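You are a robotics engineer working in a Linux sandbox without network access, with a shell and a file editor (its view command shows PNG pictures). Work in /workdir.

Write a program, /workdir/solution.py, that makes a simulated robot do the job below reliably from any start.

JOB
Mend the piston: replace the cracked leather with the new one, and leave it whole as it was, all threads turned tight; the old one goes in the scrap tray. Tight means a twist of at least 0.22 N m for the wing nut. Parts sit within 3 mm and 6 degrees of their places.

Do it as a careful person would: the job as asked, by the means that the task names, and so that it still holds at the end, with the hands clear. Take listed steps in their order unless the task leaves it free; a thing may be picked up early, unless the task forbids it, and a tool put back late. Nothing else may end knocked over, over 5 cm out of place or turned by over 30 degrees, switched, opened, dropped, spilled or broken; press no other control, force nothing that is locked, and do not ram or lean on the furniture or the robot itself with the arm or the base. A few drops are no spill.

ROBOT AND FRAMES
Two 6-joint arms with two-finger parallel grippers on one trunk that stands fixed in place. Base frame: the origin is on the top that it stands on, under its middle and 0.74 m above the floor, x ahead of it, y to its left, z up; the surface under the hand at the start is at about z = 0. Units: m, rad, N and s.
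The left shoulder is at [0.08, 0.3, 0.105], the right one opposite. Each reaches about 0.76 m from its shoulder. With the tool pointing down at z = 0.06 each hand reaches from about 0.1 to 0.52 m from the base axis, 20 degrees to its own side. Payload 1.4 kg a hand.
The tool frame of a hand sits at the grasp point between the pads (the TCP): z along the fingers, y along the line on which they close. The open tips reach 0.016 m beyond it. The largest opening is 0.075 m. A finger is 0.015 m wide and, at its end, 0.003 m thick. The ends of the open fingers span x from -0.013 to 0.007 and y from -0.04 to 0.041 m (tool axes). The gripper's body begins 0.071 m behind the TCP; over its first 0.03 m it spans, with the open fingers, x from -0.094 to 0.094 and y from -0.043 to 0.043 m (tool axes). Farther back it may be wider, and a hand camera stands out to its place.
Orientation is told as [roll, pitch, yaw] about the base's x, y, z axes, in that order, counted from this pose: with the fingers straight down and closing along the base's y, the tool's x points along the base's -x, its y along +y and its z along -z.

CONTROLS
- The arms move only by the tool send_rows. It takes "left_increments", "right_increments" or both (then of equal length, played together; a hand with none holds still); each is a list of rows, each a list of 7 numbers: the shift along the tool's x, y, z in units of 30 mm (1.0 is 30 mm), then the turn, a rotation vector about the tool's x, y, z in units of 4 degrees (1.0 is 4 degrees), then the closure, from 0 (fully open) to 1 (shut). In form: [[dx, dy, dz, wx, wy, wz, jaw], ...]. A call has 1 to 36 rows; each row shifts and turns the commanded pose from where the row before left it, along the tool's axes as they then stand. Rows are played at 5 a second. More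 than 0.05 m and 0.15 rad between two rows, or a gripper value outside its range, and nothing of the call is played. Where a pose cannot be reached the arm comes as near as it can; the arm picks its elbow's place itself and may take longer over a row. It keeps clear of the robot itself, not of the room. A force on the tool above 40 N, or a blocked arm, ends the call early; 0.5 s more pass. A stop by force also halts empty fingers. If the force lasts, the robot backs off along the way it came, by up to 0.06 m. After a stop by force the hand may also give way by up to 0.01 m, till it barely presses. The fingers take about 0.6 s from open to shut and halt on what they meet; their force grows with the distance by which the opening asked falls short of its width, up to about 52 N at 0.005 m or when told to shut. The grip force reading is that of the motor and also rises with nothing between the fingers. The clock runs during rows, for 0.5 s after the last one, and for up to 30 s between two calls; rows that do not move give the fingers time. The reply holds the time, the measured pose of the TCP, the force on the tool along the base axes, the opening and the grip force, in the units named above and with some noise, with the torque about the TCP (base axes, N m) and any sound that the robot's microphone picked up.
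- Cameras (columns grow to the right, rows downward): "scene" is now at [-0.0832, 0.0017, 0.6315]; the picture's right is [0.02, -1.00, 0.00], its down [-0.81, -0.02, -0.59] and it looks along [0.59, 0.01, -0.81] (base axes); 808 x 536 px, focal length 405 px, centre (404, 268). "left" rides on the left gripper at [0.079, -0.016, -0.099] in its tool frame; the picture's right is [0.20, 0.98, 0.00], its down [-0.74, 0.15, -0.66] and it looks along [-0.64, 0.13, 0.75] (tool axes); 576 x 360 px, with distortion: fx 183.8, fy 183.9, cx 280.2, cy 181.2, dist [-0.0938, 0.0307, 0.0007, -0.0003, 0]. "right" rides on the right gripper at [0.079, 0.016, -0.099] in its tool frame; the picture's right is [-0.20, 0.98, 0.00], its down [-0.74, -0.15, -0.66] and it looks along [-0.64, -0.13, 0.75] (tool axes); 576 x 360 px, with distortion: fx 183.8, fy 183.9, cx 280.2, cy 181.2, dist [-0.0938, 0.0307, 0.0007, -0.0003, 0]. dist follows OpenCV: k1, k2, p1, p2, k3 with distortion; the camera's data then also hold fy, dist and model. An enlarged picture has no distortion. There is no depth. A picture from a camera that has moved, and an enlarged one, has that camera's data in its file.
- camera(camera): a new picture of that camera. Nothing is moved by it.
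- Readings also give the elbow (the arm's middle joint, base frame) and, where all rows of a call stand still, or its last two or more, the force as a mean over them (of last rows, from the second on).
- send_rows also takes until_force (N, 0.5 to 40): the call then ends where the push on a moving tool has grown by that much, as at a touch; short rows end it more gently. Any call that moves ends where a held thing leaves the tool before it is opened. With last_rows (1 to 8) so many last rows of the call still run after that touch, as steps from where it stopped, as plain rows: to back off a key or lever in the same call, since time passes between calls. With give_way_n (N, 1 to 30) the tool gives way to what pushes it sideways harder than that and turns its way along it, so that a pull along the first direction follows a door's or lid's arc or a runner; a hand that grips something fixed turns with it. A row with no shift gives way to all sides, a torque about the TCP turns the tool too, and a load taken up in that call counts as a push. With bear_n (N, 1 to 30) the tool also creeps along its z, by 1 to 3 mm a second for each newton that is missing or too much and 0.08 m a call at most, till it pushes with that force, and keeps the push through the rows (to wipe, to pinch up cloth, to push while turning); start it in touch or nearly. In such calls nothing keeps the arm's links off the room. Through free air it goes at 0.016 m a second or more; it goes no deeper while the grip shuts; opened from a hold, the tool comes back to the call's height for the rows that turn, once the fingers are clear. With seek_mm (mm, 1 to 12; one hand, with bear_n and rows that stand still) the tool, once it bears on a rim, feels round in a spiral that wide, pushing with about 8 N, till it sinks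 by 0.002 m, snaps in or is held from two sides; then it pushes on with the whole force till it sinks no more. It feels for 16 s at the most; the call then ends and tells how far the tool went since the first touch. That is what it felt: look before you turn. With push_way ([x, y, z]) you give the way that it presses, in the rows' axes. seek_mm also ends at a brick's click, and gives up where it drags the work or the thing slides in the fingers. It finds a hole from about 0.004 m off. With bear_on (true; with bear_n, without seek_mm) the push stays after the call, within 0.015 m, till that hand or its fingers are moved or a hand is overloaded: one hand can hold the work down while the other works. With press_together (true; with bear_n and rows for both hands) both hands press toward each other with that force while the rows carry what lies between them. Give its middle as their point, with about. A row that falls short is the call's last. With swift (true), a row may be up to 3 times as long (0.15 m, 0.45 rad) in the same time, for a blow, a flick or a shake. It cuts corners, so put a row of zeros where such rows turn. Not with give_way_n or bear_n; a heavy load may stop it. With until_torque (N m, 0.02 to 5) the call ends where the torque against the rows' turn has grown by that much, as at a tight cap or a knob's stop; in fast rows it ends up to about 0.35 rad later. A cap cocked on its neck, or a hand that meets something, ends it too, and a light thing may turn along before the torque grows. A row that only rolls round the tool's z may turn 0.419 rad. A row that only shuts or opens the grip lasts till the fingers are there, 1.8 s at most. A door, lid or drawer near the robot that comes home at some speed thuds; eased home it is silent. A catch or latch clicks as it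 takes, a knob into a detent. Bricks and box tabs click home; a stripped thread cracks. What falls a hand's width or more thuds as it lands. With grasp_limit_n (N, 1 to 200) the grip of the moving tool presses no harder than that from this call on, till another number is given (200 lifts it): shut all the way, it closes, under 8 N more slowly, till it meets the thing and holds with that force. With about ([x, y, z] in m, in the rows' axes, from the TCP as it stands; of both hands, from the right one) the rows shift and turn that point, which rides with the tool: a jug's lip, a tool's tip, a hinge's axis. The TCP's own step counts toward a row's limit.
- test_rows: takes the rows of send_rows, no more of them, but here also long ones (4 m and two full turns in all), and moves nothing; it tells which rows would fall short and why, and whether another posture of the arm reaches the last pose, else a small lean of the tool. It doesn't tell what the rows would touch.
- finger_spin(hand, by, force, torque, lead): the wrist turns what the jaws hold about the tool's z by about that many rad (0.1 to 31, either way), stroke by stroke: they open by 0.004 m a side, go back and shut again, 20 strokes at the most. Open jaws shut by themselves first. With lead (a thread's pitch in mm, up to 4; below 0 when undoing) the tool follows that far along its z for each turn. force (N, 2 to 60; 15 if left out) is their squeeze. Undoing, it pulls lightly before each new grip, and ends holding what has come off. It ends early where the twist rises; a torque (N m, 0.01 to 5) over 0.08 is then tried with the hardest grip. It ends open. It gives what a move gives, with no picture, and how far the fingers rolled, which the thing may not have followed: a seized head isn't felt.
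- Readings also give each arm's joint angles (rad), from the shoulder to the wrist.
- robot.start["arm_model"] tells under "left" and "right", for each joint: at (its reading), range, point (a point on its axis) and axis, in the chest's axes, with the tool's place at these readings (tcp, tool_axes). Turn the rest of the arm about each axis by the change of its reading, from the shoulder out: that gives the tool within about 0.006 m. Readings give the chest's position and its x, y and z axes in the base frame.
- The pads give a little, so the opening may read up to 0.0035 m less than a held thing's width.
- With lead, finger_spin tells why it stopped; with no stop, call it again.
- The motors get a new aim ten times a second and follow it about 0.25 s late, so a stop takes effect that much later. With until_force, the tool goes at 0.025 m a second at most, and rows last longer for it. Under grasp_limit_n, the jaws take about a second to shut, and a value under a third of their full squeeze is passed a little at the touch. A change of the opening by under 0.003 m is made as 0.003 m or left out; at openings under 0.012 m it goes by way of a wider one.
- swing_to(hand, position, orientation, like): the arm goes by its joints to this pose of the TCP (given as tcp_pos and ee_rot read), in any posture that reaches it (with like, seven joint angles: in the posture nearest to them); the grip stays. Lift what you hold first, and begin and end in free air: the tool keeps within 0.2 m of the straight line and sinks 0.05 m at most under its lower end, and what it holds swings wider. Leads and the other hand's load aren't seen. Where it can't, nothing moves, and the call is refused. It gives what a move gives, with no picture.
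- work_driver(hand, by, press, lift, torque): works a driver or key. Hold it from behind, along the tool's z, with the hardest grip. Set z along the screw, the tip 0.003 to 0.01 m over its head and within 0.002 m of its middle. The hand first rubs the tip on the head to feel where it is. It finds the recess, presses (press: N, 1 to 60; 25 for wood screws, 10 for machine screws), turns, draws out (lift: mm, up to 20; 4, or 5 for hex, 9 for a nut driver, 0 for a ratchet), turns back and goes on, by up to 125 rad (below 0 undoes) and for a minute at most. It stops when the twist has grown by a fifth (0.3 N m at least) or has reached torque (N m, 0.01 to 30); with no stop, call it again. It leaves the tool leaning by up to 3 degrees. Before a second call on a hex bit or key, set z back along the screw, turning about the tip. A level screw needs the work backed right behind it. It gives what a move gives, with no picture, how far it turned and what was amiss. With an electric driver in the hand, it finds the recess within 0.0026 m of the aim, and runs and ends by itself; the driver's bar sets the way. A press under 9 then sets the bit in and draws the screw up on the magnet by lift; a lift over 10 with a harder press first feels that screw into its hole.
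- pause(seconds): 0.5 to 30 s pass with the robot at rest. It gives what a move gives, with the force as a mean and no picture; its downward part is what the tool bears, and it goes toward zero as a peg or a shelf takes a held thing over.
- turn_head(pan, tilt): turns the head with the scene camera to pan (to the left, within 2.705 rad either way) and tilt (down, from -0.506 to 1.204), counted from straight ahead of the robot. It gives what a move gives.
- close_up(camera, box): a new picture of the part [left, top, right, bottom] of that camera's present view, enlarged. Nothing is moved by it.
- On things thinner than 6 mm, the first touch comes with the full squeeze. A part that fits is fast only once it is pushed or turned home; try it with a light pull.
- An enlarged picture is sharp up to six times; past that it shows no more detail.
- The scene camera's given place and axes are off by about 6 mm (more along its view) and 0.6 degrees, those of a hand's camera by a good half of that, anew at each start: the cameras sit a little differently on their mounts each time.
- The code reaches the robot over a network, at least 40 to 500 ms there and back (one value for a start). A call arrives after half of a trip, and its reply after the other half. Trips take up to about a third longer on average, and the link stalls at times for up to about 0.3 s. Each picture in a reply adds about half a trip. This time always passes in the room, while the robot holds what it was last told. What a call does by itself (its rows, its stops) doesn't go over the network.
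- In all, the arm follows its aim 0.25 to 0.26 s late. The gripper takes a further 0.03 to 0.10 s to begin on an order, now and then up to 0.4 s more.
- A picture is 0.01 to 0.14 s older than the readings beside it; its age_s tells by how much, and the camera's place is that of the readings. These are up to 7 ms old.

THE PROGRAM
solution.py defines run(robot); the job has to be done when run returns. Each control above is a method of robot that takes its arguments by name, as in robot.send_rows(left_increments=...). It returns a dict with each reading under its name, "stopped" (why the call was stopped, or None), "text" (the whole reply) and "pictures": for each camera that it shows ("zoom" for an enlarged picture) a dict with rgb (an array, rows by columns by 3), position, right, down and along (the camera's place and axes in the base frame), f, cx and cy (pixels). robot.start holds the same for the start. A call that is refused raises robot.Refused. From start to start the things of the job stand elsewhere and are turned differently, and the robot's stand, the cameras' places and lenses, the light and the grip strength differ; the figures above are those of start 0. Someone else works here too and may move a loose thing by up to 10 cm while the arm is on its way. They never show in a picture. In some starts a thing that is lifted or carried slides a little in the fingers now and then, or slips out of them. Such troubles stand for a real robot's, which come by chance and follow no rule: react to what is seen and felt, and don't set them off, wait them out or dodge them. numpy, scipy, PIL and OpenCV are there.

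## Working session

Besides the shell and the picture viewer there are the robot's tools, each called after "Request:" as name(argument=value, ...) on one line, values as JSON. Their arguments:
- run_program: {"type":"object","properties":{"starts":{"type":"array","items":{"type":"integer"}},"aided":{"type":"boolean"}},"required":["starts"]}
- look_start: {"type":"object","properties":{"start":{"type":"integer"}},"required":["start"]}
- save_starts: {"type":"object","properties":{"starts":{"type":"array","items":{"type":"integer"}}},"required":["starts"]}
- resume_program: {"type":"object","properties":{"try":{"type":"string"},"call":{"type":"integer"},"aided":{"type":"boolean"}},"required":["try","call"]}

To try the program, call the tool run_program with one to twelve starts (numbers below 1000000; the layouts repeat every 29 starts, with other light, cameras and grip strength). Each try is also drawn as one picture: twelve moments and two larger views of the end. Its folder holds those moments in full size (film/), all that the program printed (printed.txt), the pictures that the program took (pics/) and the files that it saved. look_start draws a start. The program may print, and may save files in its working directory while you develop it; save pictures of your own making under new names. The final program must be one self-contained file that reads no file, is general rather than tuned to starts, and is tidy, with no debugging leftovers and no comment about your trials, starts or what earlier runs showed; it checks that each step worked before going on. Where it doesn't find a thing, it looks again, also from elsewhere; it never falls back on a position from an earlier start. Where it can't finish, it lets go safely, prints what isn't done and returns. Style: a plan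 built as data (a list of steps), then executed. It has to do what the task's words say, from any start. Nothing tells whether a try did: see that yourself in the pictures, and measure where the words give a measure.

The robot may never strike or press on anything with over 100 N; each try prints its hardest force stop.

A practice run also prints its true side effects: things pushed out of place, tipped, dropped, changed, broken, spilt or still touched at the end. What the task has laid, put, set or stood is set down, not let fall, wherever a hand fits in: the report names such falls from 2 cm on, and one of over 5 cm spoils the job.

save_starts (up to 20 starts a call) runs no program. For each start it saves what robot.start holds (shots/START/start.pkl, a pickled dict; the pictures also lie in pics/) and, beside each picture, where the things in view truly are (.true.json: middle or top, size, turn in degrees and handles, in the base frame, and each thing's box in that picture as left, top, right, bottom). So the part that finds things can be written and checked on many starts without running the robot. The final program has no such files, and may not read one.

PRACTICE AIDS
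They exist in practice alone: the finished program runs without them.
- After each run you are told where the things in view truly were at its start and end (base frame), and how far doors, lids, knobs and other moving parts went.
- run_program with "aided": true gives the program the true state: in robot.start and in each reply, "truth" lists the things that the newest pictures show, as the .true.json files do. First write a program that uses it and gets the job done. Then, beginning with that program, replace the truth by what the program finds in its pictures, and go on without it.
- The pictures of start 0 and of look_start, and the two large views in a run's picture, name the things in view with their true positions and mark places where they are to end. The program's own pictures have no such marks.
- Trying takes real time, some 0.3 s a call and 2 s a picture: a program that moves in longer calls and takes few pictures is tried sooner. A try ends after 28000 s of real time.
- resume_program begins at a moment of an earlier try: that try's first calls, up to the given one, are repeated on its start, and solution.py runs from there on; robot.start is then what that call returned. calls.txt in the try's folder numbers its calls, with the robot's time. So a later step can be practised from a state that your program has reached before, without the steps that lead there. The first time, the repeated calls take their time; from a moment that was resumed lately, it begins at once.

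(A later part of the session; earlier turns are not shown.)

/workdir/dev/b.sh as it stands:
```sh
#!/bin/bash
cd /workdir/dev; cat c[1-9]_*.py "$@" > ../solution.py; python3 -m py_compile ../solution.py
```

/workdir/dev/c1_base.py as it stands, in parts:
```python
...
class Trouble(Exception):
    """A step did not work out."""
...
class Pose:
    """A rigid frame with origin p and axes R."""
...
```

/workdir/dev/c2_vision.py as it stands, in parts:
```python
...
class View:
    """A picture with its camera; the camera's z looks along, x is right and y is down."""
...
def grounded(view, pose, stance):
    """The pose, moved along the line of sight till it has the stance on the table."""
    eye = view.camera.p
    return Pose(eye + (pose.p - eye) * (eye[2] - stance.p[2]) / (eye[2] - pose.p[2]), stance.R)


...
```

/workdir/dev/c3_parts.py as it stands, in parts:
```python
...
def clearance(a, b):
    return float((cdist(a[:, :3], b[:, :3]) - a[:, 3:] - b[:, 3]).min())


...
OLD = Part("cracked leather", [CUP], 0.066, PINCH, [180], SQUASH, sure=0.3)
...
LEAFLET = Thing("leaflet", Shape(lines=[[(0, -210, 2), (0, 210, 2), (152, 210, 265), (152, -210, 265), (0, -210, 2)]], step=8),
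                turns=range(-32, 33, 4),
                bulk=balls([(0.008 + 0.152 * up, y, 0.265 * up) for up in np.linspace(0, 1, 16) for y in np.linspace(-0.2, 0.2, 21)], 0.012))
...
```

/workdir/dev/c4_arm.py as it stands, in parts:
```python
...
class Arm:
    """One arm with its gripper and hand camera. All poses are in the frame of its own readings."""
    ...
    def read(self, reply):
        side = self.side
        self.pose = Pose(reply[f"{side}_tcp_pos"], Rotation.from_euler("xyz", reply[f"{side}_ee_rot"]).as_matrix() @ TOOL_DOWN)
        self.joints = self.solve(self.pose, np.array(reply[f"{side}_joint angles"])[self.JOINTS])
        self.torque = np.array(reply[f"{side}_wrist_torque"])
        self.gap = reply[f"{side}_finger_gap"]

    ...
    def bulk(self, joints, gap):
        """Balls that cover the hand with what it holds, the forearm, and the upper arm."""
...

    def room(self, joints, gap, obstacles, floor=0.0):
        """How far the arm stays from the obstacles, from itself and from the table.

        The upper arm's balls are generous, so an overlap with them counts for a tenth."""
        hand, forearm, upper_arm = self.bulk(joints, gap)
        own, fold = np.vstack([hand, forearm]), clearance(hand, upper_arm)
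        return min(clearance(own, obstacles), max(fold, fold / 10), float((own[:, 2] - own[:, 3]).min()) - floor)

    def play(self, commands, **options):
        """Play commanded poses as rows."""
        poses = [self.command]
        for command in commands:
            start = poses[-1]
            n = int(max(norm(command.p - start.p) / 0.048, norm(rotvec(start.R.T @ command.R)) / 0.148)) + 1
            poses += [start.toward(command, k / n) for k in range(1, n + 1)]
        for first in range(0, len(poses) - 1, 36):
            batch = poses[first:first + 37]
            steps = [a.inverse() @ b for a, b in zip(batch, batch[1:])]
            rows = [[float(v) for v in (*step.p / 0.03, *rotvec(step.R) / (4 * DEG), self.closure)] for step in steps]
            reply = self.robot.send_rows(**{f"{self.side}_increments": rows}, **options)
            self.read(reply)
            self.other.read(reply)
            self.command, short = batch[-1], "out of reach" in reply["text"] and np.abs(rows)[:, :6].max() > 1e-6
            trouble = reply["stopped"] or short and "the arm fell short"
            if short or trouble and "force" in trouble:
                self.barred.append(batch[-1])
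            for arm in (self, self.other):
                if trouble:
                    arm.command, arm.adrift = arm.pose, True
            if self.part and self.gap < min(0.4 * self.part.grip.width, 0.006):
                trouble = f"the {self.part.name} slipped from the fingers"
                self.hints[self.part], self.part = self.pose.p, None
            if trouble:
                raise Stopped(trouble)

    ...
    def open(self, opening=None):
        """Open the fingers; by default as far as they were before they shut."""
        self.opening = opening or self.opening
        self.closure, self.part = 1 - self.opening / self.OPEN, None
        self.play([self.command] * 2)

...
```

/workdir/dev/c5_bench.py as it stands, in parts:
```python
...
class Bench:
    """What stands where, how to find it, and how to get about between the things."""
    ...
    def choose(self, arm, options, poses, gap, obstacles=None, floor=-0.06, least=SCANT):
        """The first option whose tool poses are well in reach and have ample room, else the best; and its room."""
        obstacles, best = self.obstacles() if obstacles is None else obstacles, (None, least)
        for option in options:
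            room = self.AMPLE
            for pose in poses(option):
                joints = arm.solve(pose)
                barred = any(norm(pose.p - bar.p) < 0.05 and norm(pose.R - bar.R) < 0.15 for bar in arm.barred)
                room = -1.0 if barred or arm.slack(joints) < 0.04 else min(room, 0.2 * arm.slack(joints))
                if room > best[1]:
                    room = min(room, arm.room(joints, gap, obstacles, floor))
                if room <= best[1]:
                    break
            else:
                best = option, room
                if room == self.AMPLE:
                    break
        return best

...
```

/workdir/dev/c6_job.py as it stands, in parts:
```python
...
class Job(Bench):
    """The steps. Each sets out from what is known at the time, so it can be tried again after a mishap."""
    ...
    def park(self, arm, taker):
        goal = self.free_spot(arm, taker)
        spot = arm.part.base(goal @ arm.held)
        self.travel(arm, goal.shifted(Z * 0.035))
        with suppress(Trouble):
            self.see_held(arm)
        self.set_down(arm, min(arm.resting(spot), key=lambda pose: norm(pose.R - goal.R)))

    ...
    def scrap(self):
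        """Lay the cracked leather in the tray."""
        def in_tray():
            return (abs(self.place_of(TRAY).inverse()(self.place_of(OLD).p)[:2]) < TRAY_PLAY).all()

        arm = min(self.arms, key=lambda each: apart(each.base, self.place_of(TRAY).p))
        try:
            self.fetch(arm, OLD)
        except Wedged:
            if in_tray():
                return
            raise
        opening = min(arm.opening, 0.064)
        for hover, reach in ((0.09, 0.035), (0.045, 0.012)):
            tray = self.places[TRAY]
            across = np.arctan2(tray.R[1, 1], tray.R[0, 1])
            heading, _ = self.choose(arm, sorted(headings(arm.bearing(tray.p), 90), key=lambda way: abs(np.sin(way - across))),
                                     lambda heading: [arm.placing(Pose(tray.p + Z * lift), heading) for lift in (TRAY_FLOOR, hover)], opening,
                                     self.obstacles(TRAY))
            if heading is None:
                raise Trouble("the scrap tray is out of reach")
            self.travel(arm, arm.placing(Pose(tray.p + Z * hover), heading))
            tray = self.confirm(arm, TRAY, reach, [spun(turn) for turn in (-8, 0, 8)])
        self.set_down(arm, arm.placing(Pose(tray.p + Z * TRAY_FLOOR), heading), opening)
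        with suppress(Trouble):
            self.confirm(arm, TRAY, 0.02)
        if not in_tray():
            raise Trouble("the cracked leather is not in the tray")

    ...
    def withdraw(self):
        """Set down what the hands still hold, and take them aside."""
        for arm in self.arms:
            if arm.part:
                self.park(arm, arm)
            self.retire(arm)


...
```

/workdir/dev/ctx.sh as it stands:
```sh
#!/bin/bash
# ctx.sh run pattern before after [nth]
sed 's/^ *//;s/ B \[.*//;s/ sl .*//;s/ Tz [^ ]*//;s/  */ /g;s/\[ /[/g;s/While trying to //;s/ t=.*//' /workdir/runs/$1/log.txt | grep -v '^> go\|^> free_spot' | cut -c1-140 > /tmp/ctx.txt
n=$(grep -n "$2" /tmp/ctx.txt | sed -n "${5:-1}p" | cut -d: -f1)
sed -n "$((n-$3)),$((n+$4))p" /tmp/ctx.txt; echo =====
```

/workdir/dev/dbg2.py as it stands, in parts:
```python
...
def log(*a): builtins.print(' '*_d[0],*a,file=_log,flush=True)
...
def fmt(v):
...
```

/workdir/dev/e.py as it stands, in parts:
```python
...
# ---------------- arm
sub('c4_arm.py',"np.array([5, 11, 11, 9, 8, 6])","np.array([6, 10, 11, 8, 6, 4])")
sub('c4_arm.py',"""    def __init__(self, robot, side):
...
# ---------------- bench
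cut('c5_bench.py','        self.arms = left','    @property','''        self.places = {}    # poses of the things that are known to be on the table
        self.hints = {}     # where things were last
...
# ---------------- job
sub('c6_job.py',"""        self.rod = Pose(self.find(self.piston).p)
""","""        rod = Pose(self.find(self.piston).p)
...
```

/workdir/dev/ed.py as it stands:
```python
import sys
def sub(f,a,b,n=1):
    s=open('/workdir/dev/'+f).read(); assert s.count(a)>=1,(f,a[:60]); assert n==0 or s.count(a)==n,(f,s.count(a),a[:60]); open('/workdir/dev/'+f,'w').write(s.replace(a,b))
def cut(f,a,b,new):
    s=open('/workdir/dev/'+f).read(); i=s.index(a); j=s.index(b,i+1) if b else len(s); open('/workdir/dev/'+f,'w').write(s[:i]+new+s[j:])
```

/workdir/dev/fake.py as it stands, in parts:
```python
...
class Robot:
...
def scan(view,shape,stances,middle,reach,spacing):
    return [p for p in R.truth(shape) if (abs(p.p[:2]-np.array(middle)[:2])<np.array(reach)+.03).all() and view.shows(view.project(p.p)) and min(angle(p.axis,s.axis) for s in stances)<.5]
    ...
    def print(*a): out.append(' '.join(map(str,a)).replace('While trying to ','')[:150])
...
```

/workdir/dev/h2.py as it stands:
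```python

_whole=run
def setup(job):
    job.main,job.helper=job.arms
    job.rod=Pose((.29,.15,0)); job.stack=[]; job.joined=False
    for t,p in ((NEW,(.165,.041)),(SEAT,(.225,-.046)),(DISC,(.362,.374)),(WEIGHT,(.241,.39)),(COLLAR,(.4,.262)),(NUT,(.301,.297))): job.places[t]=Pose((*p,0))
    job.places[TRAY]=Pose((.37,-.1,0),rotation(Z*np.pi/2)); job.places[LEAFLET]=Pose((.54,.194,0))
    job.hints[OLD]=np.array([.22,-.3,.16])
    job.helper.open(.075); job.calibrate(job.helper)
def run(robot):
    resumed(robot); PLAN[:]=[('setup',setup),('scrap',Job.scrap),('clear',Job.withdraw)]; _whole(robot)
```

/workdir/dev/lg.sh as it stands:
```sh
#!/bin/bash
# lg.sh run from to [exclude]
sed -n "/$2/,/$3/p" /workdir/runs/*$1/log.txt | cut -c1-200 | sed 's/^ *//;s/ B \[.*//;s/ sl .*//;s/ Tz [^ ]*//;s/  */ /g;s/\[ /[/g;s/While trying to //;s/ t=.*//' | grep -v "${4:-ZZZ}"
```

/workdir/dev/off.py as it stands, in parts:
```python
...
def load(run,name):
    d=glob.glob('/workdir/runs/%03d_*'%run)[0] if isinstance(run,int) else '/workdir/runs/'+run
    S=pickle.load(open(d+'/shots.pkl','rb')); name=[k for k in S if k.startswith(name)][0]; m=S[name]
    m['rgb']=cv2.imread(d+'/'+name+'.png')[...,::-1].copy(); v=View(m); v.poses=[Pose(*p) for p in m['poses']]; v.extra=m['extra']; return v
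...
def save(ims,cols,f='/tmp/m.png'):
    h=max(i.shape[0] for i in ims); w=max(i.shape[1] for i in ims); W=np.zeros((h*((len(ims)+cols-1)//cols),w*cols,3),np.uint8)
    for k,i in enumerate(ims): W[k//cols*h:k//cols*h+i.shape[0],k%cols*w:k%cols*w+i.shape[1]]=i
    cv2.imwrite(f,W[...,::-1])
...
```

```bash
cd /workdir/dev; python3 - <<'E'
from ed import *
cut('c4_arm.py','''    def room(self''','''    def play(self''','''    def room(self, joints, gap, obstacles, floor=0.0, lenience=1):
        """How far the arm stays from the obstacles, from itself and from the table.

        The upper arm's balls are generous; an overlap with them is divided by the lenience."""
        hand, forearm, upper_arm = self.bulk(joints, gap)
        own, fold = np.vstack([hand, forearm]), clearance(hand, upper_arm)
        return min(clearance(own, obstacles), max(fold, fold / lenience), float((own[:, 2] - own[:, 3]).min()) - floor)

''')
sub('c5_bench.py','arm.room(joints, gap, obstacles, floor))','arm.room(joints, gap, obstacles, floor, lenience=10))')
sub('c6_job.py','''                raise Trouble("the scrap tray is out of reach")
''','''                self.park(arm, arm)
                raise Trouble("the scrap tray is out of reach in this grip")
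''')
E
./b.sh dbg2.py resume.py h2.py
```

```text
(no output)
```

Request:
resume_program(try="049_start211", call=315)

```text
start 211: the program ran to its end; ended at 733 s after 64 calls; force stops 0; side effects: none; picture: runs/054_start211/film.png
truly, at the start (base frame, m): new leather middle [0.165, 0.041, 0.008], turned -149.0 degrees; brass valve seat middle [0.29, 0.15, 0.084], turned -90.0 degrees; red valve disc middle [0.29, 0.15, 0.104], turned -90.0 degrees; iron valve weight middle [0.29, 0.15, 0.119], turned -90.0 degrees; steel collar middle [0.29, 0.15, 0.136], turned -90.0 degrees; wing nut middle [0.29, 0.15, 0.154], turned -90.0 degrees; cracked leather middle [0.29, 0.15, 0.073], turned -90.0 degrees; scrap top [0.37, -0.1, 0.004], turned -90.0 degrees; scrap tray middle [0.37, -0.1, 0.012], turned -90.0 degrees; piston leaflet middle [0.615, 0.194, 0.133], turned -92.0 degrees; seedling pot middle [0.65, -0.44, 0.043], turned 0.0 degrees
truly, at the end (base frame, m): new leather middle [0.165, 0.041, 0.008], turned -149.0 degrees; brass valve seat middle [0.225, -0.046, 0.015], turned -123.0 degrees; red valve disc middle [0.362, 0.374, 0.005], turned -26.0 degrees; iron valve weight middle [0.241, 0.39, 0.011], turned 18.0 degrees; steel collar middle [0.4, 0.262, 0.006], turned -54.0 degrees; wing nut middle [0.301, 0.297, 0.012], turned -179.0 degrees; cracked leather middle [0.37, -0.097, 0.012], turned -53.0 degrees; scrap top [0.371, -0.099, 0.004], turned -90.0 degrees; scrap tray middle [0.371, -0.099, 0.012], turned -90.0 degrees; piston leaflet middle [0.615, 0.194, 0.133], turned -92.0 degrees; seedling pot middle [0.65, -0.44, 0.043], turned 0.0 degrees
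The piston is mended.
```

```bash
cd /workdir/dev; mkdir -p bak/k; cp c[1-9]_*.py bak/k/; cat > inj2.py <<'E'


# ======== development only: parts let go in mid-carry
_rng=[None]; _drops=[0]; _follow2=Arm.follow; _ingo=[0]
_go2=Bench.go
def go2(self,arm,goal):
    _ingo[0]=1
    try: _go2(self,arm,goal)
    finally: _ingo[0]=0
Job.go=go2
def follow2(self,path,free=False):
    if _rng[0] is None: _rng[0]=np.random.default_rng(int(abs(self.rest).sum()*1e6))
    r=_rng[0]
    if _ingo[0] and self.part and len(path)>7 and _drops[0]<3 and r.random()<.22:
        _drops[0]+=1; k=int(r.integers(1,len(path)-3)); part=self.part
        _follow2(self,path[:k]); log('   DROP',part.name,fmt(self.pose))
        self.part=None; self.closure=max(0,1-(self.gap+.022+.02*(part is OLD))/self.OPEN)
        _follow2(self,path[k:k+3]); self.part=part; self.closure=1.0
        self.play([self.command]*4)
    _follow2(self,path,free)
Arm.follow=follow2
E
./b.sh dbg2.py inj2.py
```

```text
(no output)
```

Request:
run_program(starts=[230,231,233,234,235,236,237,238])

```text
start 230: the program ran to its end; ended at 1825 s after 827 calls; force stops 0; side effects: none; picture: runs/055_start230/film.png
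truly, at the start (base frame, m): new leather middle [0.225, 0.016, 0.008], turned 101.0 degrees; brass valve seat middle [0.29, 0.15, 0.084], turned -90.0 degrees; red valve disc middle [0.29, 0.15, 0.104], turned -90.0 degrees; iron valve weight middle [0.29, 0.15, 0.119], turned -90.0 degrees; steel collar middle [0.29, 0.15, 0.136], turned -90.0 degrees; wing nut middle [0.29, 0.15, 0.154], turned -90.0 degrees; cracked leather middle [0.29, 0.15, 0.073], turned -90.0 degrees; scrap top [0.37, -0.1, 0.004], turned -90.0 degrees; piston leaflet middle [0.558, 0.296, 0.133], turned -103.0 degrees; scrap tray middle [0.37, -0.1, 0.012], turned -90.0 degrees; seedling pot middle [0.65, -0.44, 0.043], turned 0.0 degrees
truly, at the end (base frame, m): 
While trying to unscrew the wing nut and set it aside: the fingers did not close on the part.
While trying to set the valve disc aside: the valve disc slipped from the fingers.
While trying to fit the valve weight: the valve weight slipped from the fingers.
While trying to start the wing nut on its thread: stopped in row 9 (left hand): the held thing left the tool; the commanded pose is now the measured one.
While trying to start the wing nut on its thread: the wing nut slipped from the fingers.
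The piston is mended.

start 231: the program ran to its end; ended at 1945 s after 880 calls; force stops 0; side effects: none; picture: runs/055_start231/film.png
truly, at the start (base frame, m): new leather middle [0.151, 0.089, 0.008], turned 153.0 degrees; brass valve seat middle [0.29, 0.15, 0.084], turned -90.0 degrees; red valve disc middle [0.29, 0.15, 0.104], turned -90.0 degrees; iron valve weight middle [0.29, 0.15, 0.119], turned -90.0 degrees; steel collar middle [0.29, 0.15, 0.136], turned -90.0 degrees; wing nut middle [0.29, 0.15, 0.154], turned -90.0 degrees; cracked leather middle [0.29, 0.15, 0.073], turned -90.0 degrees; scrap top [0.37, -0.1, 0.004], turned -90.0 degrees; piston leaflet middle [0.526, 0.202, 0.133], turned -89.0 degrees; scrap tray middle [0.37, -0.1, 0.012], turned -90.0 degrees; seedling pot middle [0.65, -0.44, 0.043], turned 0.0 degrees
truly, at the end (base frame, m): new leather middle [0.29, 0.149, 0.074], turned -128.0 degrees; brass valve seat middle [0.29, 0.149, 0.085], turned 167.0 degrees; red valve disc middle [0.29, 0.149, 0.104], turned -73.0 degrees; iron valve weight middle [0.291, 0.15, 0.119], turned -3.0 degrees; steel collar middle [0.29, 0.15, 0.136], turned -93.0 degrees; wing nut middle [0.29, 0.15, 0.154], turned -106.0 degrees; cracked leather middle [0.376, -0.1, 0.012], turned -103.0 degrees; scrap top [0.37, -0.1, 0.004], turned -90.0 degrees; piston leaflet middle [0.526, 0.202, 0.133], turned -89.0 degrees; scrap tray middle [0.37, -0.1, 0.012], turned -90.0 degrees; seedling pot middle [0.65, -0.44, 0.043], turned 0.0 degrees
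While trying to set the valve disc aside: the valve disc slipped from the fingers.
While trying to set the valve seat aside: the cracked leather slipped from the fingers.
While trying to fit the new leather: the new leather is stuck on the rod.
While trying to fit the valve seat: the valve seat slipped from the fingers.
The piston is mended.

start 233: the program ran to its end; ended at 1295 s after 730 calls; force stops 0; side effects: none; picture: runs/055_start233/film.png
truly, at the start (base frame, m): new leather middle [0.393, 0.1, 0.008], turned 24.0 degrees; brass valve seat middle [0.29, 0.15, 0.084], turned -90.0 degrees; red valve disc middle [0.29, 0.15, 0.104], turned -90.0 degrees; iron valve weight middle [0.29, 0.15, 0.119], turned -90.0 degrees; steel collar middle [0.29, 0.15, 0.136], turned -90.0 degrees; wing nut middle [0.29, 0.15, 0.154], turned -90.0 degrees; cracked leather middle [0.29, 0.15, 0.073], turned -90.0 degrees; scrap top [0.37, -0.1, 0.004], turned -90.0 degrees; piston leaflet middle [0.56, 0.275, 0.133], turned -89.0 degrees; scrap tray middle [0.37, -0.1, 0.012], turned -90.0 degrees; seedling pot middle [0.65, -0.44, 0.043], turned 0.0 degrees
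truly, at the end (base frame, m): new leather middle [0.291, 0.15, 0.074], turned 58.0 degrees; brass valve seat middle [0.291, 0.15, 0.085], turned 1.0 degrees; red valve disc middle [0.29, 0.15, 0.104], turned -89.0 degrees; iron valve weight middle [0.29, 0.149, 0.119], turned -73.0 degrees; steel collar middle [0.29, 0.149, 0.136], turned 54.0 degrees; wing nut middle [0.29, 0.15, 0.154], turned -101.0 degrees; cracked leather middle [0.37, -0.097, 0.012], turned -71.0 degrees; scrap top [0.371, -0.099, 0.004], turned -90.0 degrees; piston leaflet middle [0.56, 0.275, 0.133], turned -89.0 degrees; scrap tray middle [0.371, -0.099, 0.012], turned -90.0 degrees; seedling pot middle [0.65, -0.44, 0.043], turned 0.0 degrees
While trying to set the valve weight aside: the valve weight slipped from the fingers.
While trying to put the cracked leather in the scrap tray: the cracked leather slipped from the fingers.
While trying to fit the collar: the collar slipped from the fingers.
The piston is mended.

start 234: the program ran to its end; ended at 1654 s after 822 calls; force stops 0; side effects: none; picture: runs/055_start234/film.png
truly, at the start (base frame, m): new leather middle [0.162, 0.165, 0.008], turned -50.0 degrees; brass valve seat middle [0.29, 0.15, 0.084], turned -90.0 degrees; red valve disc middle [0.29, 0.15, 0.104], turned -90.0 degrees; iron valve weight middle [0.29, 0.15, 0.119], turned -90.0 degrees; steel collar middle [0.29, 0.15, 0.136], turned -90.0 degrees; wing nut middle [0.29, 0.15, 0.154], turned -90.0 degrees; cracked leather middle [0.29, 0.15, 0.073], turned -90.0 degrees; scrap top [0.37, -0.1, 0.004], turned -90.0 degrees; piston leaflet middle [0.575, 0.19, 0.133], turned -98.0 degrees; scrap tray middle [0.37, -0.1,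 0.012], turned -90.0 degrees; seedling pot middle [0.65, -0.44, 0.043], turned 0.0 degrees
truly, at the end (base frame, m): new leather middle [0.29, 0.149, 0.074], turned -57.0 degrees; brass valve seat middle [0.29, 0.149, 0.085], turned -92.0 degrees; red valve disc middle [0.29, 0.15, 0.104], turned -3.0 degrees; iron valve weight middle [0.29, 0.149, 0.119], turned -91.0 degrees; steel collar middle [0.29, 0.15, 0.136], turned 20.0 degrees; wing nut middle [0.29, 0.15, 0.154], turned -109.0 degrees; cracked leather middle [0.376, -0.105, 0.012], turned 57.0 degrees; scrap top [0.37, -0.1, 0.004], turned -90.0 degrees; scrap tray middle [0.37, -0.1, 0.012], turned -90.0 degrees; piston leaflet middle [0.575, 0.19, 0.133], turned -98.0 degrees; seedling pot middle [0.65, -0.44, 0.043], turned 0.0 degrees
While trying to set the collar aside: the collar slipped from the fingers.
While trying to fit the new leather: the new leather slipped from the fingers.
While trying to fit the collar: the collar is not where it was expected.
While trying to fit the collar: the collar is not where it was expected.
The piston is mended.

start 235: the program ran to its end; ended at 2339 s after 1092 calls; force stops 0; side effects: none; picture: runs/055_start235/film.png
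truly, at the start (base frame, m): new leather middle [0.155, 0.144, 0.008], turned 155.0 degrees; brass valve seat middle [0.29, 0.15, 0.084], turned -90.0 degrees; red valve disc middle [0.29, 0.15, 0.104], turned -90.0 degrees; iron valve weight middle [0.29, 0.15, 0.119], turned -90.0 degrees; steel collar middle [0.29, 0.15, 0.136], turned -90.0 degrees; wing nut middle [0.29, 0.15, 0.154], turned -90.0 degrees; cracked leather middle [0.29, 0.15, 0.073], turned -90.0 degrees; scrap top [0.293, -0.107, 0.004], turned 172.0 degrees; piston leaflet middle [0.564, 0.289, 0.133], turned -83.0 degrees; scrap tray middle [0.293, -0.107, 0.012], turned 172.0 degrees; seedling pot middle [0.65, -0.44, 0.043], turned 0.0 degrees
truly, at the end (base frame, m): new leather middle [0.155, 0.144, 0.008], turned 155.0 degrees; brass valve seat middle [0.241, 0.391, 0.015], turned 17.0 degrees; red valve disc middle [0.398, 0.243, 0.005], turned -66.0 degrees; iron valve weight middle [0.207, 0.035, 0.011], turned -119.0 degrees; steel collar middle [0.246, -0.039, 0.011], turned 10.0 degrees; wing nut middle [0.298, 0.301, 0.012], turned 178.0 degrees; cracked leather middle [0.296, -0.147, 0.026], turned -122.0 degrees; scrap top [0.293, -0.107, 0.004], turned 172.0 degrees; piston leaflet middle [0.564, 0.289, 0.133], turned -83.0 degrees; scrap tray middle [0.293, -0.107, 0.012], turned 172.0 degrees; seedling pot middle [0.65, -0.44, 0.043], turned 0.0 degrees
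While trying to set the collar aside: the collar slipped from the fingers.
While trying to put the cracked leather in the scrap tray: the cracked leather slipped from the fingers.
While trying to put the cracked leather in the scrap tray: the cracked leather slipped from the fingers.
While trying to put the cracked leather in the scrap tray: the cracked leather is nowhere to be seen.
While trying to put the cracked leather in the scrap tray: the cracked leather is not where it was expected.
While trying to put the cracked leather in the scrap tray: the cracked leather is nowhere to be seen.
While trying to put the cracked leather in the scrap tray: the cracked leather is nowhere to be seen.
While trying to put the cracked leather in the scrap tray: the cracked leather is nowhere to be seen.
While trying to put the cracked leather in the scrap tray: the cracked leather is not where it was expected.
Not done: put the cracked leather in the scrap tray; fit the new leather; fit the valve seat; fit the valve disc; fit the valve weight; fit the collar; start the wing nut on its thread; turn the wing nut tight; take the hands clear.

start 236: the program ran to its end; ended at 1760 s after 559 calls; force stops 0; side effects: none; picture: runs/055_start236/film.png
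truly, at the start (base frame, m): new leather middle [0.172, 0.151, 0.008], turned 138.0 degrees; brass valve seat middle [0.29, 0.15, 0.084], turned -90.0 degrees; red valve disc middle [0.29, 0.15, 0.104], turned -90.0 degrees; iron valve weight middle [0.29, 0.15, 0.119], turned -90.0 degrees; steel collar middle [0.29, 0.15, 0.136], turned -90.0 degrees; wing nut middle [0.29, 0.15, 0.154], turned -90.0 degrees; cracked leather middle [0.29, 0.15, 0.073], turned -90.0 degrees; scrap top [0.37, -0.1, 0.004], turned -90.0 degrees; piston leaflet middle [0.571, 0.173, 0.133], turned -96.0 degrees; scrap tray middle [0.37, -0.1, 0.012], turned -90.0 degrees; seedling pot middle [0.65, -0.44, 0.043], turned 0.0 degrees
truly, at the end (base frame, m): 
While trying to unscrew the wing nut and set it aside: the wing nut slipped from the fingers.
While trying to set the collar aside: the collar slipped from the fingers.
While trying to pull the cracked leather off the valve seat: the valve seat in the cracked leather slipped from the fingers.
While trying to fit the valve seat: the valve seat is out of reach.
While trying to fit the valve seat: the valve seat is out of reach.
While trying to fit the valve seat: the valve seat is out of reach.
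While trying to fit the valve seat: the valve seat is out of reach.
While trying to fit the valve seat: the valve seat is out of reach.
While trying to fit the valve seat: the valve seat is out of reach.
While trying to fit the valve seat: the valve seat is out of reach.
While trying to fit the valve seat: the valve seat is out of reach.
Not done: fit the valve seat; fit the valve disc; fit the valve weight; fit the collar; start the wing nut on its thread; turn the wing nut tight; take the hands clear.

start 237: the program ran to its end; ended at 1352 s after 735 calls; force stops 0; side effects: none; picture: runs/055_start237/film.png
truly, at the start (base frame, m): new leather middle [0.255, 0.073, 0.008], turned 143.0 degrees; brass valve seat middle [0.29, -0.05, 0.084], turned -90.0 degrees; red valve disc middle [0.29, -0.05, 0.104], turned -90.0 degrees; iron valve weight middle [0.29, -0.05, 0.119], turned -90.0 degrees; steel collar middle [0.29, -0.05, 0.136], turned -90.0 degrees; wing nut middle [0.29, -0.05, 0.154], turned -90.0 degrees; cracked leather middle [0.29, -0.05, 0.073], turned -90.0 degrees; scrap top [0.25, -0.314, 0.004], turned -135.0 degrees; scrap tray middle [0.25, -0.314, 0.012], turned -135.0 degrees; piston leaflet middle [0.559, -0.028, 0.133], turned -84.0 degrees; seedling pot middle [0.65, -0.64, 0.043], turned 0.0 degrees
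truly, at the end (base frame, m): new leather middle [0.29, -0.049, 0.074], turned 151.0 degrees; brass valve seat middle [0.29, -0.05, 0.085], turned -2.0 degrees; red valve disc middle [0.29, -0.049, 0.104], turned -138.0 degrees; iron valve weight middle [0.291, -0.05, 0.119], turned -94.0 degrees; steel collar middle [0.291, -0.05, 0.136], turned -47.0 degrees; wing nut middle [0.29, -0.05, 0.154], turned -16.0 degrees; cracked leather middle [0.257, -0.314, 0.012], turned 168.0 degrees; scrap top [0.25, -0.314, 0.004], turned -135.0 degrees; scrap tray middle [0.25, -0.314, 0.012], turned -135.0 degrees
While trying to set the valve disc aside: the valve disc slipped from the fingers.
While trying to put the cracked leather in the scrap tray: the cracked leather slipped from the fingers.
While trying to fit the valve disc: the valve disc is not where it was expected.
The piston is mended.

start 238: the program ran to its end; ended at 943 s after 424 calls; force stops 0; side effects: none; picture: runs/055_start238/film.png
truly, at the start (base frame, m): new leather middle [0.141, 0.081, 0.008], turned -128.0 degrees; brass valve seat middle [0.29, 0.15, 0.084], turned -90.0 degrees; red valve disc middle [0.29, 0.15, 0.104], turned -90.0 degrees; iron valve weight middle [0.29, 0.15, 0.119], turned -90.0 degrees; steel collar middle [0.29, 0.15, 0.136], turned -90.0 degrees; wing nut middle [0.29, 0.15, 0.154], turned -90.0 degrees; cracked leather middle [0.29, 0.15, 0.073], turned -90.0 degrees; scrap top [0.283, -0.094, 0.004], turned -90.0 degrees; piston leaflet middle [0.594, 0.235, 0.133], turned -90.0 degrees; scrap tray middle [0.283, -0.094, 0.012], turned -90.0 degrees; seedling pot middle [0.65, -0.44, 0.043], turned 0.0 degrees
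truly, at the end (base frame, m): new leather middle [0.29, 0.149, 0.074], turned -73.0 degrees; brass valve seat middle [0.29, 0.149, 0.085], turned -17.0 degrees; red valve disc middle [0.29, 0.149, 0.104], turned -90.0 degrees; iron valve weight middle [0.483, 0.209, 0.011], turned -96.0 degrees; steel collar middle [0.259, 0.286, 0.006], turned -15.0 degrees; wing nut middle [0.468, 0.304, 0.009], turned -34.0 degrees; cracked leather middle [0.283, -0.091, 0.012], turned 170.0 degrees; scrap top [0.284, -0.094, 0.004], turned -90.0 degrees; scrap tray middle [0.284, -0.094, 0.012], turned -90.0 degrees; piston leaflet middle [0.595, 0.235, 0.133], turned -90.0 degrees; seedling pot middle [0.65, -0.44, 0.043], turned 0.0 degrees
While trying to unscrew the wing nut and set it aside: the wing nut slipped from the fingers.
While trying to set the valve weight aside: the valve weight slipped from the fingers.
While trying to put the cracked leather in the scrap tray: the cracked leather slipped from the fingers.
While trying to fit the new leather: the new leather is stuck on the rod.
While trying to fit the valve weight: the valve weight is out of reach.
While trying to fit the valve weight: the valve weight is out of reach.
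While trying to fit the valve weight: the valve weight is out of reach.
While trying to fit the valve weight: the valve weight is out of reach.
While trying to fit the valve weight: the valve weight is out of reach.
While trying to fit the valve weight: the valve weight is out of reach.
While trying to fit the valve weight: the valve weight is out of reach.
While trying to fit the valve weight: the valve weight is out of reach.
Not done: fit the valve weight; fit the collar; start the wing nut on its thread; turn the wing nut tight; take the hands clear.
```

```bash
cd /workdir/runs; python3 -c "
from PIL import Image
m=Image.new('RGB',(1290,330))
for i,s in enumerate((235,236,238)):
    m.paste(Image.open('055_start%d/film.png'%s).crop((60,640,490,970)),(430*i,0))
m.save('/tmp/m.png')"; cd ../dev; ./lg.sh 055_start236 "DROP valve seat" "out of reach" | grep "find\|DROP\|see.*seat\|see.*pair\|!!!\|> park\|< free" | cut -c1-100 | head -24; echo; ./lg.sh 055_start235 "> scrap" "Not done" | grep "DROP\|< find\|!!!\|old 0.[4-9]" | cut -c1-100 | head -24; for s in 231 238; do ./ctx.sh 055_start$s "stuck on" 9 0 | cut -c1-120; done
```

```text
DROP valve seat in the cracked leather P[300 -11 252]
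!!! pull the cracked leather off the valve seat: the valve seat in the cracked leather slipped from 
> find valve seat in the cracked leather
see 076 pair 0.42 at [308.3 18.6 13.6] d [3. -2.3 3.1] ax [-0.7 -1.5]
see 077 pair 0.37 at [157. 174.3 19.8] d [0.1 -0.2 -0.4] ax [-0.3 -0.3]
see 078 pair 0.29 at [156.3 156.5 19.4] d [-0.3 3.5 -9.9] ax [-5.7 3.4]
see 079 pair 0.27 at [154.7 179. 4.3] d [2.5 -2.4 8.3] ax [2.6 -5.3]
see 082 pair 0.50 at [328.9 2.5 -5.6] d [2. -0. 2.7] ax [-1.1 -1.2]
see 083 pair 0.42 at [291.4 2. 14.4] d [-12.8 -1.1 15.6] ax [5. 2.3]
see 085 pair 0.44 at [290.3 1.8 15.9] d [-2.5 -0.1 2.5] ax [1.1 0.2]
see 086 pair 0.43 at [323.4 1.9 0.9] d [3.7 0.1 5.3] ax [5.2 -0.4]
see 088 pair 0.49 at [329.8 2.2 -9.3] d [8.2 -0. 14.2] ax [4.6 -1.8]
see 089 pair 0.39 at [295.4 146.6 19.9] d [-2.2 -0.9 2.8] ax [0.6 0.3]
see 090 pair 0.44 at [290.8 1.8 15.1] d [-9.2 -0.2 10.3] ax [6.4 0.1]
see 097 pair 0.40 at [296. 146.8 19.2] d [-2. -0.8 2.5] ax [0.7 0.3]
see 100 pair 0.22 at [284.5 380.1 -13.7] d [-2.1 -33.6 40.9] ax [-4.3 4.1]
see 104 pair 0.50 at [347. -571.3 21.3] d [2.8 2. -0.1] ax [-0.1 0. ]
see 108 pair 0.25 at [301.8 395.3 -37.4] d [-17.6 -57.2 73.7] ax [-7.2 -6.9]
see 109 pair 0.22 at [262.9 342. 43.7] d [-9.7 -15.4 16.2] ax [-0.3 0.6]
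see 110 pair 0.22 at [271.8 366.9 8.2] d [-1. -15.7 16.9] ax [-5.9 5.9]
see 111 pair 0.24 at [272.6 372.3 7.3] d [6.4 -13.7 19. ] ax [-0.3 -2.8]
see 115 pair 0.30 at [339.3 -159.7 31.7] d [-10.1 23.7 -0.1] ax [0.3 0.5]
see 117 pair 0.31 at [314.2 35. 16.8] d [-1.1 -4.3 6.1] ax [0.9 2.3]
see 118 pair 0.37 at [296.9 144. 45.7] d [-1.6 -2.9 -4.4] ax [-2.4 -2.5]

DROP cracked leather P[319 -176 115]
!!! put the cracked leather in the scrap tray: the cracked leather slipped from the fingers.
see 074 old 0.77 at [289.3 -244.8 1.6] d [-0.1 0. 0.4] ax [-0.2 -0. ]
< find P[289 -245 2]
see 078 old 0.76 at [284.7 -245.5 -3.8] d [-4.3 -0.5 -5.7] ax [0.3 1.2]
see 079 old 0.66 at [282.2 -238.6 -4.6] d [-2.4 6.9 -0.5] ax [0.1 -1.4]
see 080 old 0.64 at [283. -236.9 -4.8] d [0.8 1.6 -0.1] ax [-0. -0.1]
see 081 old 0.61 at [283.2 -236.9 -4.6] d [0.2 -0. 0.2] ax [-0.1 0.1]
DROP cracked leather P[320 -171 94]
!!! put the cracked leather in the scrap tray: the cracked leather slipped from the fingers.
see 155 old 0.42 at [273.8 -51.1 -58.4] d [35.1 -36.3 -32.2] ax [-1.5 5.9]
!!! put the cracked leather in the scrap tray: the cracked leather is nowhere to be seen.
see 245 old 0.40 at [280.8 -56.2 -66. ] d [39.4 -39.1 -38.2] ax [-1. 4.4]
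see 246 old 0.45 at [250.6 -32.6 -26.4] d [1.8 1.4 -0.1] ax [-0.1 1.6]
< find P[251 -33 -26]
!!! put the cracked leather in the scrap tray: the cracked leather is not where it was expected.
see 310 old 0.41 at [274.3 -51.3 -59.6] d [32.4 -34.5 -31.9] ax [-0. 6.1]
see 311 old 0.40 at [252.5 -33.1 -29.8] d [33.4 27.1 26.6] ax [7.4 7.5]
!!! put the cracked leather in the scrap tray: the cracked leather is nowhere to be seen.
see 398 old 0.41 at [247.6 -29.9 -24.4] d [12.4 13.2 8.7] ax [2.4 1. ]
see 399 old 0.42 at [283.9 -60.9 -70.6] d [40.7 -36.9 -30.3] ax [-3.6 3. ]
!!! put the cracked leather in the scrap tray: the cracked leather is nowhere to be seen.
!!! put the cracked leather in the scrap tray: the cracked leather is nowhere to be seen.
see 589 old 0.45 at [250.7 -32.4 -25.8] d [16. 17.7 10.9] ax [-0.2 1.9]
see 092 new 0.64 at [288.7 145.4 144.1] d [-0.1 -0.1 0.1] ax [-0.1 0.2]
see 092 new 0.60 at [291.6 145.4 143.1] d [-7.8 1.1 3.6] ax [52.1 2.5]
see 092 rod1 0.90 at [288.2 145.9 159.4] d [-0.4 0.3 0.3] ax [-0. -0.]
FOOT [0.3 0.3 136.7]
mv l 5 P[270 126 139] err [-0.9 0.6 18.7] 2.5 F [-6.8 1.5 13. ] gap 4.1
see 093 new 0.54 at [289.7 143.6 134.4] d [1.4 0.3 -3.9] ax [1.2 -3.1]
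see 093 new 0.54 at [289.4 143.4 132.8] d [-12.2 -0.7 2.9] ax [54.1 0.3]
see 093 rod1 0.83 at [287.6 147.7 159. ] d [-0.6 1.8 -0.3] ax [-0.1 0.1]
FOOT [1.6 -2.8 127.2]
!!! fit the new leather: the new leather is stuck on the rod.
=====
mv l 4 P[299 168 167] err [-0.4 -0.1 0.4] 0.1 F [-0.3 0.1 0.7] gap 3.5
see 127 new 0.73 at [288.9 144.2 149.5] d [0.3 0. -0.3] ax [0. -0.1]
see 127 rod1 0.94 at [288.3 146.1 165.3] d [0. 0.6 0. ] ax [0. -0.]
FOOT [-0.1 -0.9 136.1]
mv l 5 P[300 167 143] err [-1.4 1.2 6.8] 0.6 F [0.1 0.4 1.1] gap 3.6
see 128 new 0.54 at [286.1 147.8 132.4] d [-3.7 0.8 0.8] ax [2.2 2.4]
see 128 new 0.45 at [293.3 141. 126.3] d [-11. 0.4 -0.4] ax [54.8 -0.6]
see 128 rod1 0.92 at [287.1 146.5 165.2] d [-1.2 0.4 -0.1] ax [0. -0.1]
FOOT [-2.3 3.2 119.5]
!!! fit the new leather: the new leather is stuck on the rod.
=====
```

View /tmp/m.png

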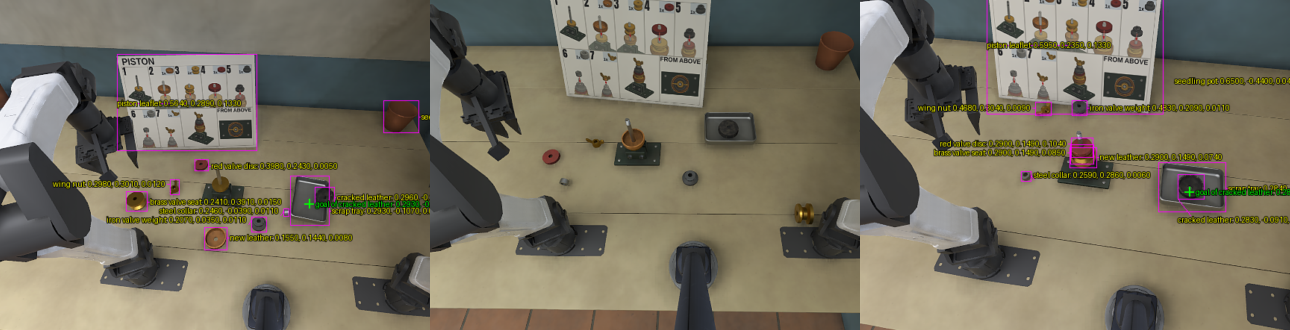

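```bash
cd /workdir/dev; ./lg.sh 055_start238 "> fit valve weight" "out of reach" | grep -v "> pick_up" | cut -c1-100 | head -8;  ./lg.sh 055_start238 "DROP valve weight" "> set_aside valve disc" | grep "< find\|weight 0.[5-9]" | cut -c1-100; ./lg.sh 055_start236 "> fit valve seat" "out of reach" | grep -v "> pick_up" | cut -c1-100 | head -3; grep "< find" ../runs/055_start236/log.txt | tr -s ' ' | tr '\n' ';'; sed -n 1,27p fake.py | cut -c1-220; cat > t_leaf.py <<'E'
import pickle,json,glob
exec(''.join(open(f).read() for f in sorted(glob.glob('/workdir/dev/c[1-3]_*.py'))))
for n in range(0,29,2):
    st=pickle.load(open(f'/workdir/shots/{n}/start.pkl','rb')); v=View(st['pictures']['scene'])
    tr=json.load(open(glob.glob(f'/workdir/shots/{n}/pics/*scene.true.json')[0]))
    tr=[t for t in (tr if isinstance(tr,list) else tr.get('things',tr)) if 'leaflet' in str(t)]
    for pose in scan(v, LEAFLET.shape, LEAFLET.stances, (0.45, 0), (0.15, 0.42), 0.06)[:1]:
        p=grounded(v, pose, Pose(R=pose.R)); print(n,(p((.076,0,.133))*1e3).round(),str(tr)[:90])
E
python3 t_leaf.py
```

```text
> fit valve weight
> rescue valve weight left
!!! fit the valve weight: the valve weight is out of reach.
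> fit valve weight
> rescue valve weight left
!!! fit the valve weight: the valve weight is out of reach.
> fit valve weight
> rescue valve weight left
see 086 weight 0.59 at [122.5 356.3 19.3] d [-7.6 15.2 -0.2] ax [0.1 0.4]
< find P[122 355 22]
> fit valve seat
> rescue valve seat left
!!! fit the valve seat: the valve seat is out of reach.
 < find P[288 144 0]; < find P[ 369 -102 2]; < find P[172 143 0]; < find P[322 277 8]; < find P[194 316 10]; < find P[ 125 -239 22]; < find P[314 3 16];# offline stand-in: kinematics + crude contacts, perfect vision
import sys,os,pickle,json,glob,time
os.makedirs('/tmp/fk%d'%os.getpid(),exist_ok=True); os.chdir('/tmp/fk%d'%os.getpid())
exec(''.join(open(f).read() for f in sorted(glob.glob('/workdir/dev/c[1-9]_*.py'))))
np.set_printoptions(precision=1,suppress=True,linewidth=200)
class Robot:
    class Refused(Exception): pass
    def __init__(s,n,seed=0,events=''):
        s.start=pickle.load(open(f'/workdir/shots/{n}/start.pkl','rb')); T={t['name']:t for t in json.load(open(f'/workdir/shots/{n}/pics/000_scene.true.json'))['things']}
        tp=lambda k,d=0: Pose([*T[k]['centre'][:2],0],rotation(Z*(T[k]['yaw']+d)*DEG))
        s.rod=Pose(tp('wing nut').p); s.w={NEW:tp('new leather'),TRAY:tp('scrap tray'),LEAFLET:tp('piston leaflet',90)@Pose([-.0965,0,0])}
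        for p in (OLD,SEAT,DISC,WEIGHT,COLLAR): s.w[p]=s.rod.raised(p.seat)
        s.w[NUT]=tp('wing nut').raised(.142); s.turn=0.; s.engaged=True; s.joined=True
        s.k={d:Arm(s,d,{}) for d in ('left','right')}; s.hold={'left':None,'right':None}; s.t=0; s.calls=0; s.pics=0; s.rng=np.random.default_rng(seed); s.events=events; s.tz=0; s.minroom=(1,''); s.note=[]; s.carried=0
        for a in s.k.values(): a.q=a.joints.copy(); a.qc=a.q.copy(); a.cl=0
    def onrod(s,p): return apart(s.w[p].p,s.rod.p)<.006 and s.w[p].p[2]<.152
    def held(s,d,tool):
        h=s.hold[d]
        if not h: return
        p,rel=h; new=tool@rel
        if p is NUT and s.engaged:
            old=s.w[NUT]; dy=wrap(np.arctan2(new.R[1,0],new.R[0,0])-np.arctan2(old.R[1,0],old.R[0,0])); s.turn+=dy
            z=.142+s.turn*PITCH/2/np.pi; s.w[NUT]=Pose(s.rod([0,0,z]),rotation(Z*dy)@old.R); s.tz=(.07 if dy<0 else -.1)+max(0,.25-s.turn*1.1)*(dy<=0)
            if z>.152: s.engaged=False; s.hold[d]=(p,tool.inverse()@s.w[NUT])
            return
        if p is NUT and apart(new.p,s.rod.p)<.002 and new.p[2]<.151: s.engaged=True; s.turn=.009/PITCH*2*np.pi; s.w[NUT]=Pose(s.rod([0,0,.151]),swing(new.axis,Z)@new.R); return
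        if p is OLD and s.joined and norm(new.p-s.w[SEAT].raised(-.003).p)>.005: s.joined=False
0 [585. 276. 134.] [{'name': 'piston leaflet', 'centre': [0.614, 0.278, 0.133], 'size': [0.42, 0.193, 0.265],
2 [552. 198. 133.] [{'name': 'piston leaflet', 'centre': [0.575, 0.19, 0.133], 'size': [0.42, 0.193, 0.265], 
4 [563. 173. 134.] [{'name': 'piston leaflet', 'centre': [0.571, 0.173, 0.133], 'size': [0.42, 0.193, 0.265],
6 [581. 222. 133.] [{'name': 'piston leaflet', 'centre': [0.594, 0.235, 0.133], 'size': [0.42, 0.193, 0.265],
8 [609. 204. 131.] [{'name': 'piston leaflet', 'centre': [0.615, 0.194, 0.133], 'size': [0.42, 0.193, 0.265],
10 [540. 165. 137.] [{'name': 'piston leaflet', 'centre': [0.557, 0.168, 0.133], 'size': [0.42, 0.193, 0.265],
12 [558. 153. 133.] [{'name': 'piston leaflet', 'centre': [0.575, 0.16, 0.133], 'size': [0.42, 0.193, 0.265], 
14 [556. 306. 133.] [{'name': 'piston leaflet', 'centre': [0.586, 0.305, 0.133], 'size': [0.42, 0.193, 0.265],
16 [568. 256. 131.] [{'name': 'piston leaflet', 'centre': [0.57, 0.251, 0.133], 'size': [0.42, 0.193, 0.265], 
18 [495. 340. 134.] [{'name': 'piston leaflet', 'centre': [0.497, 0.32, 0.133], 'size': [0.42, 0.193, 0.265], 
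20 [565. 308. 134.] [{'name': 'piston leaflet', 'centre': [0.575, 0.299, 0.133], 'size': [0.42, 0.193, 0.265],
22 [542. 190. 132.] [{'name': 'piston leaflet', 'centre': [0.571, 0.193, 0.133], 'size': [0.42, 0.193, 0.265],
24 [571. 197. 134.] [{'name': 'piston leaflet', 'centre': [0.586, 0.2, 0.133], 'size': [0.42, 0.193, 0.265], '
26 [519. 178. 133.] [{'name': 'piston leaflet', 'centre': [0.533, 0.179, 0.133], 'size': [0.42, 0.193, 0.265],
28 [496. 187. 134.] [{'name': 'piston leaflet', 'centre': [0.526, 0.202, 0.133], 'size': [0.42, 0.193, 0.265],
```

```bash
cd /workdir/dev; ./lg.sh 055_start238 "DROP valve weight" "< find" | grep "see\|DROP\|> go" | cut -c1-62 | tail -14;  ./lg.sh 055_start235 "DROP cracked leather P.320" "nowhere" | head -12 | cut -c1-70; ./lg.sh 055_start236 "> find valve seat$" "< find" | tail -3 | cut -c1-80; python3 ov.py 055_start238 3 426 86; cp /tmp/m.png /tmp/m1.png;  python3 ov.py 055_start235 3 426 83 ; cp /tmp/m.png /tmp/m2.png; cat ov.py | head -30 | cut -c1-200
```

```text
see 063 weight 0.28 at [328.1 111.5 23.8] d [0.2 -0.2 -0.2] ax
see 065 weight 0.35 at [204.5 -118. 91.5] d [-3.3 49.3 1.2] ax
see 067 weight 0.34 at [305. -169. -92.8] d [46.5 -109.9 2.4] 
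see 069 weight 0.34 at [308.1 155. 37.3] d [-0.6 0.4 -1.6] ax 
see 070 weight 0.49 at [266.3 146.4 45.2] d [-3.3 6.1 9.8] ax 
see 071 weight 0.35 at [316. 166.7 -43.4] d [-15.3 -57.3 9.8] 
see 073 weight 0.40 at [317. 158. 20.2] d [-4.5 2.1 -5.6] ax [
see 074 weight 0.37 at [308.5 164.5 -29.7] d [-3.1 -25.4 9.6] 
see 078 weight 0.30 at [294.8 159.2 -12.9] d [-5.2 -7. -4.8] a
see 080 weight 0.39 at [382.3 640. -39.2] d [-52. -45.1 0. ] a
see 082 weight 0.23 at [119.3 71.4 76.5] d [-1.8 8.9 -5.1] ax 
see 084 weight 0.39 at [531.4 557.6 46.5] d [-8.8 17. -2.1] ax
see 086 weight 0.59 at [122.5 356.3 19.3] d [-7.6 15.2 -0.2] a
see 087 weight 0.31 at [98.6 366.1 -2.1] d [-2.8 -15.5 0.7] ax
import sys,glob,pickle,cv2,numpy as np
# ov.py run cols width ids...
r=sys.argv[1]; d=sorted(glob.glob('/workdir/runs/*'+r if '_' in r else '/workdir/runs/%03d_*'%int(r)))[-1]; cols=int(sys.argv[2]); w=int(sys.argv[3]); S=pickle.load(open(d+'/shots.pkl','rb')); ims=[]
ids=[]
for a in sys.argv[4:]: ids+=list(range(int(a.split('-')[0]),int(a.split('-')[-1])+1))
for i in ids:
    n='%03d'%i; im=(255*(cv2.imread(d+'/'+n+'.jpg')/255.)**.7).astype(np.uint8); k=w/im.shape[1]; im=cv2.resize(im,None,fx=k,fy=k,interpolation=cv2.INTER_AREA)[:int(w*.667)]
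    for j,(name,q,p,R,px) in enumerate(S[n]['fits']):
        for u in px[::2].astype(float):
            x,y=int((u[0]+.5)*k),int((u[1]+.5)*k)
            if y<im.shape[0] and x<im.shape[1]: im[y,x]=[(0,255,0),(255,255,0),(255,0,255)][j%3]
    cv2.putText(im,n+' '+' '.join('%s %.2f'%f[:2] for f in S[n]['fits']),(2,12),0,.4,(0,255,255),1); ims.append(im)
h=max(i.shape[0] for i in ims); W=np.zeros((h*((len(ims)+cols-1)//cols),w*cols,3),np.uint8)
for k,i in enumerate(ims): W[k//cols*h:k//cols*h+i.shape[0],k%cols*w:k%cols*w+i.shape[1]]=i[:,:w]
cv2.imwrite('/tmp/m.png',W)
```

```bash
cd /workdir/dev; ./ctx.sh 055_start235 "DROP cracked leather" 0 14 2 | cut -c1-70 | grep -v "^mv"; python3 ov.py 055_start238 3 426 62 66 86; cp /tmp/m.png /tmp/m1.png;  python3 ov.py 055_start235 3 426 82 83 84; python3 -c "
from PIL import Image
a,b=Image.open('/tmp/m1.png'),Image.open('/tmp/m.png'); m=Image.new('RGB',(1278,a.height+b.height)); m.paste(a,(0,0)); m.paste(b,(0,a.height)); m.save('/tmp/m.png')"
```

```text
DROP cracked leather P[320 -171 94]
!!! put the cracked leather in the scrap tray: the cracked leather sli
> recover
> scrap
> find cracked leather
see 083 old 0.22 at [317.7 -150.7 -7. ] d [11. -0.6 16.1] ax [1.4 3. ]
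see 084 old 0.21 at [311.2 -149.8 -7.8] d [5. -1.9 14.2] ax [-1. -0.6]
see 085 old 0.21 at [311.1 -153.9 3.5] d [9.1 -1.7 15.3] ax [0. 2.5]
see 097 old 0.22 at [285.3 191.9 12.9] d [7.3 -4.5 14.9] ax [3.3 2.2]
see 104 old 0.26 at [312.9 162.9 -32.7] d [4.3 -1. 9.6] ax [4.4 -1.1]
see 109 old 0.22 at [325.2 -140.5 -28.8] d [9.5 -6.1 16.7] ax [0.5 2.5
=====
```

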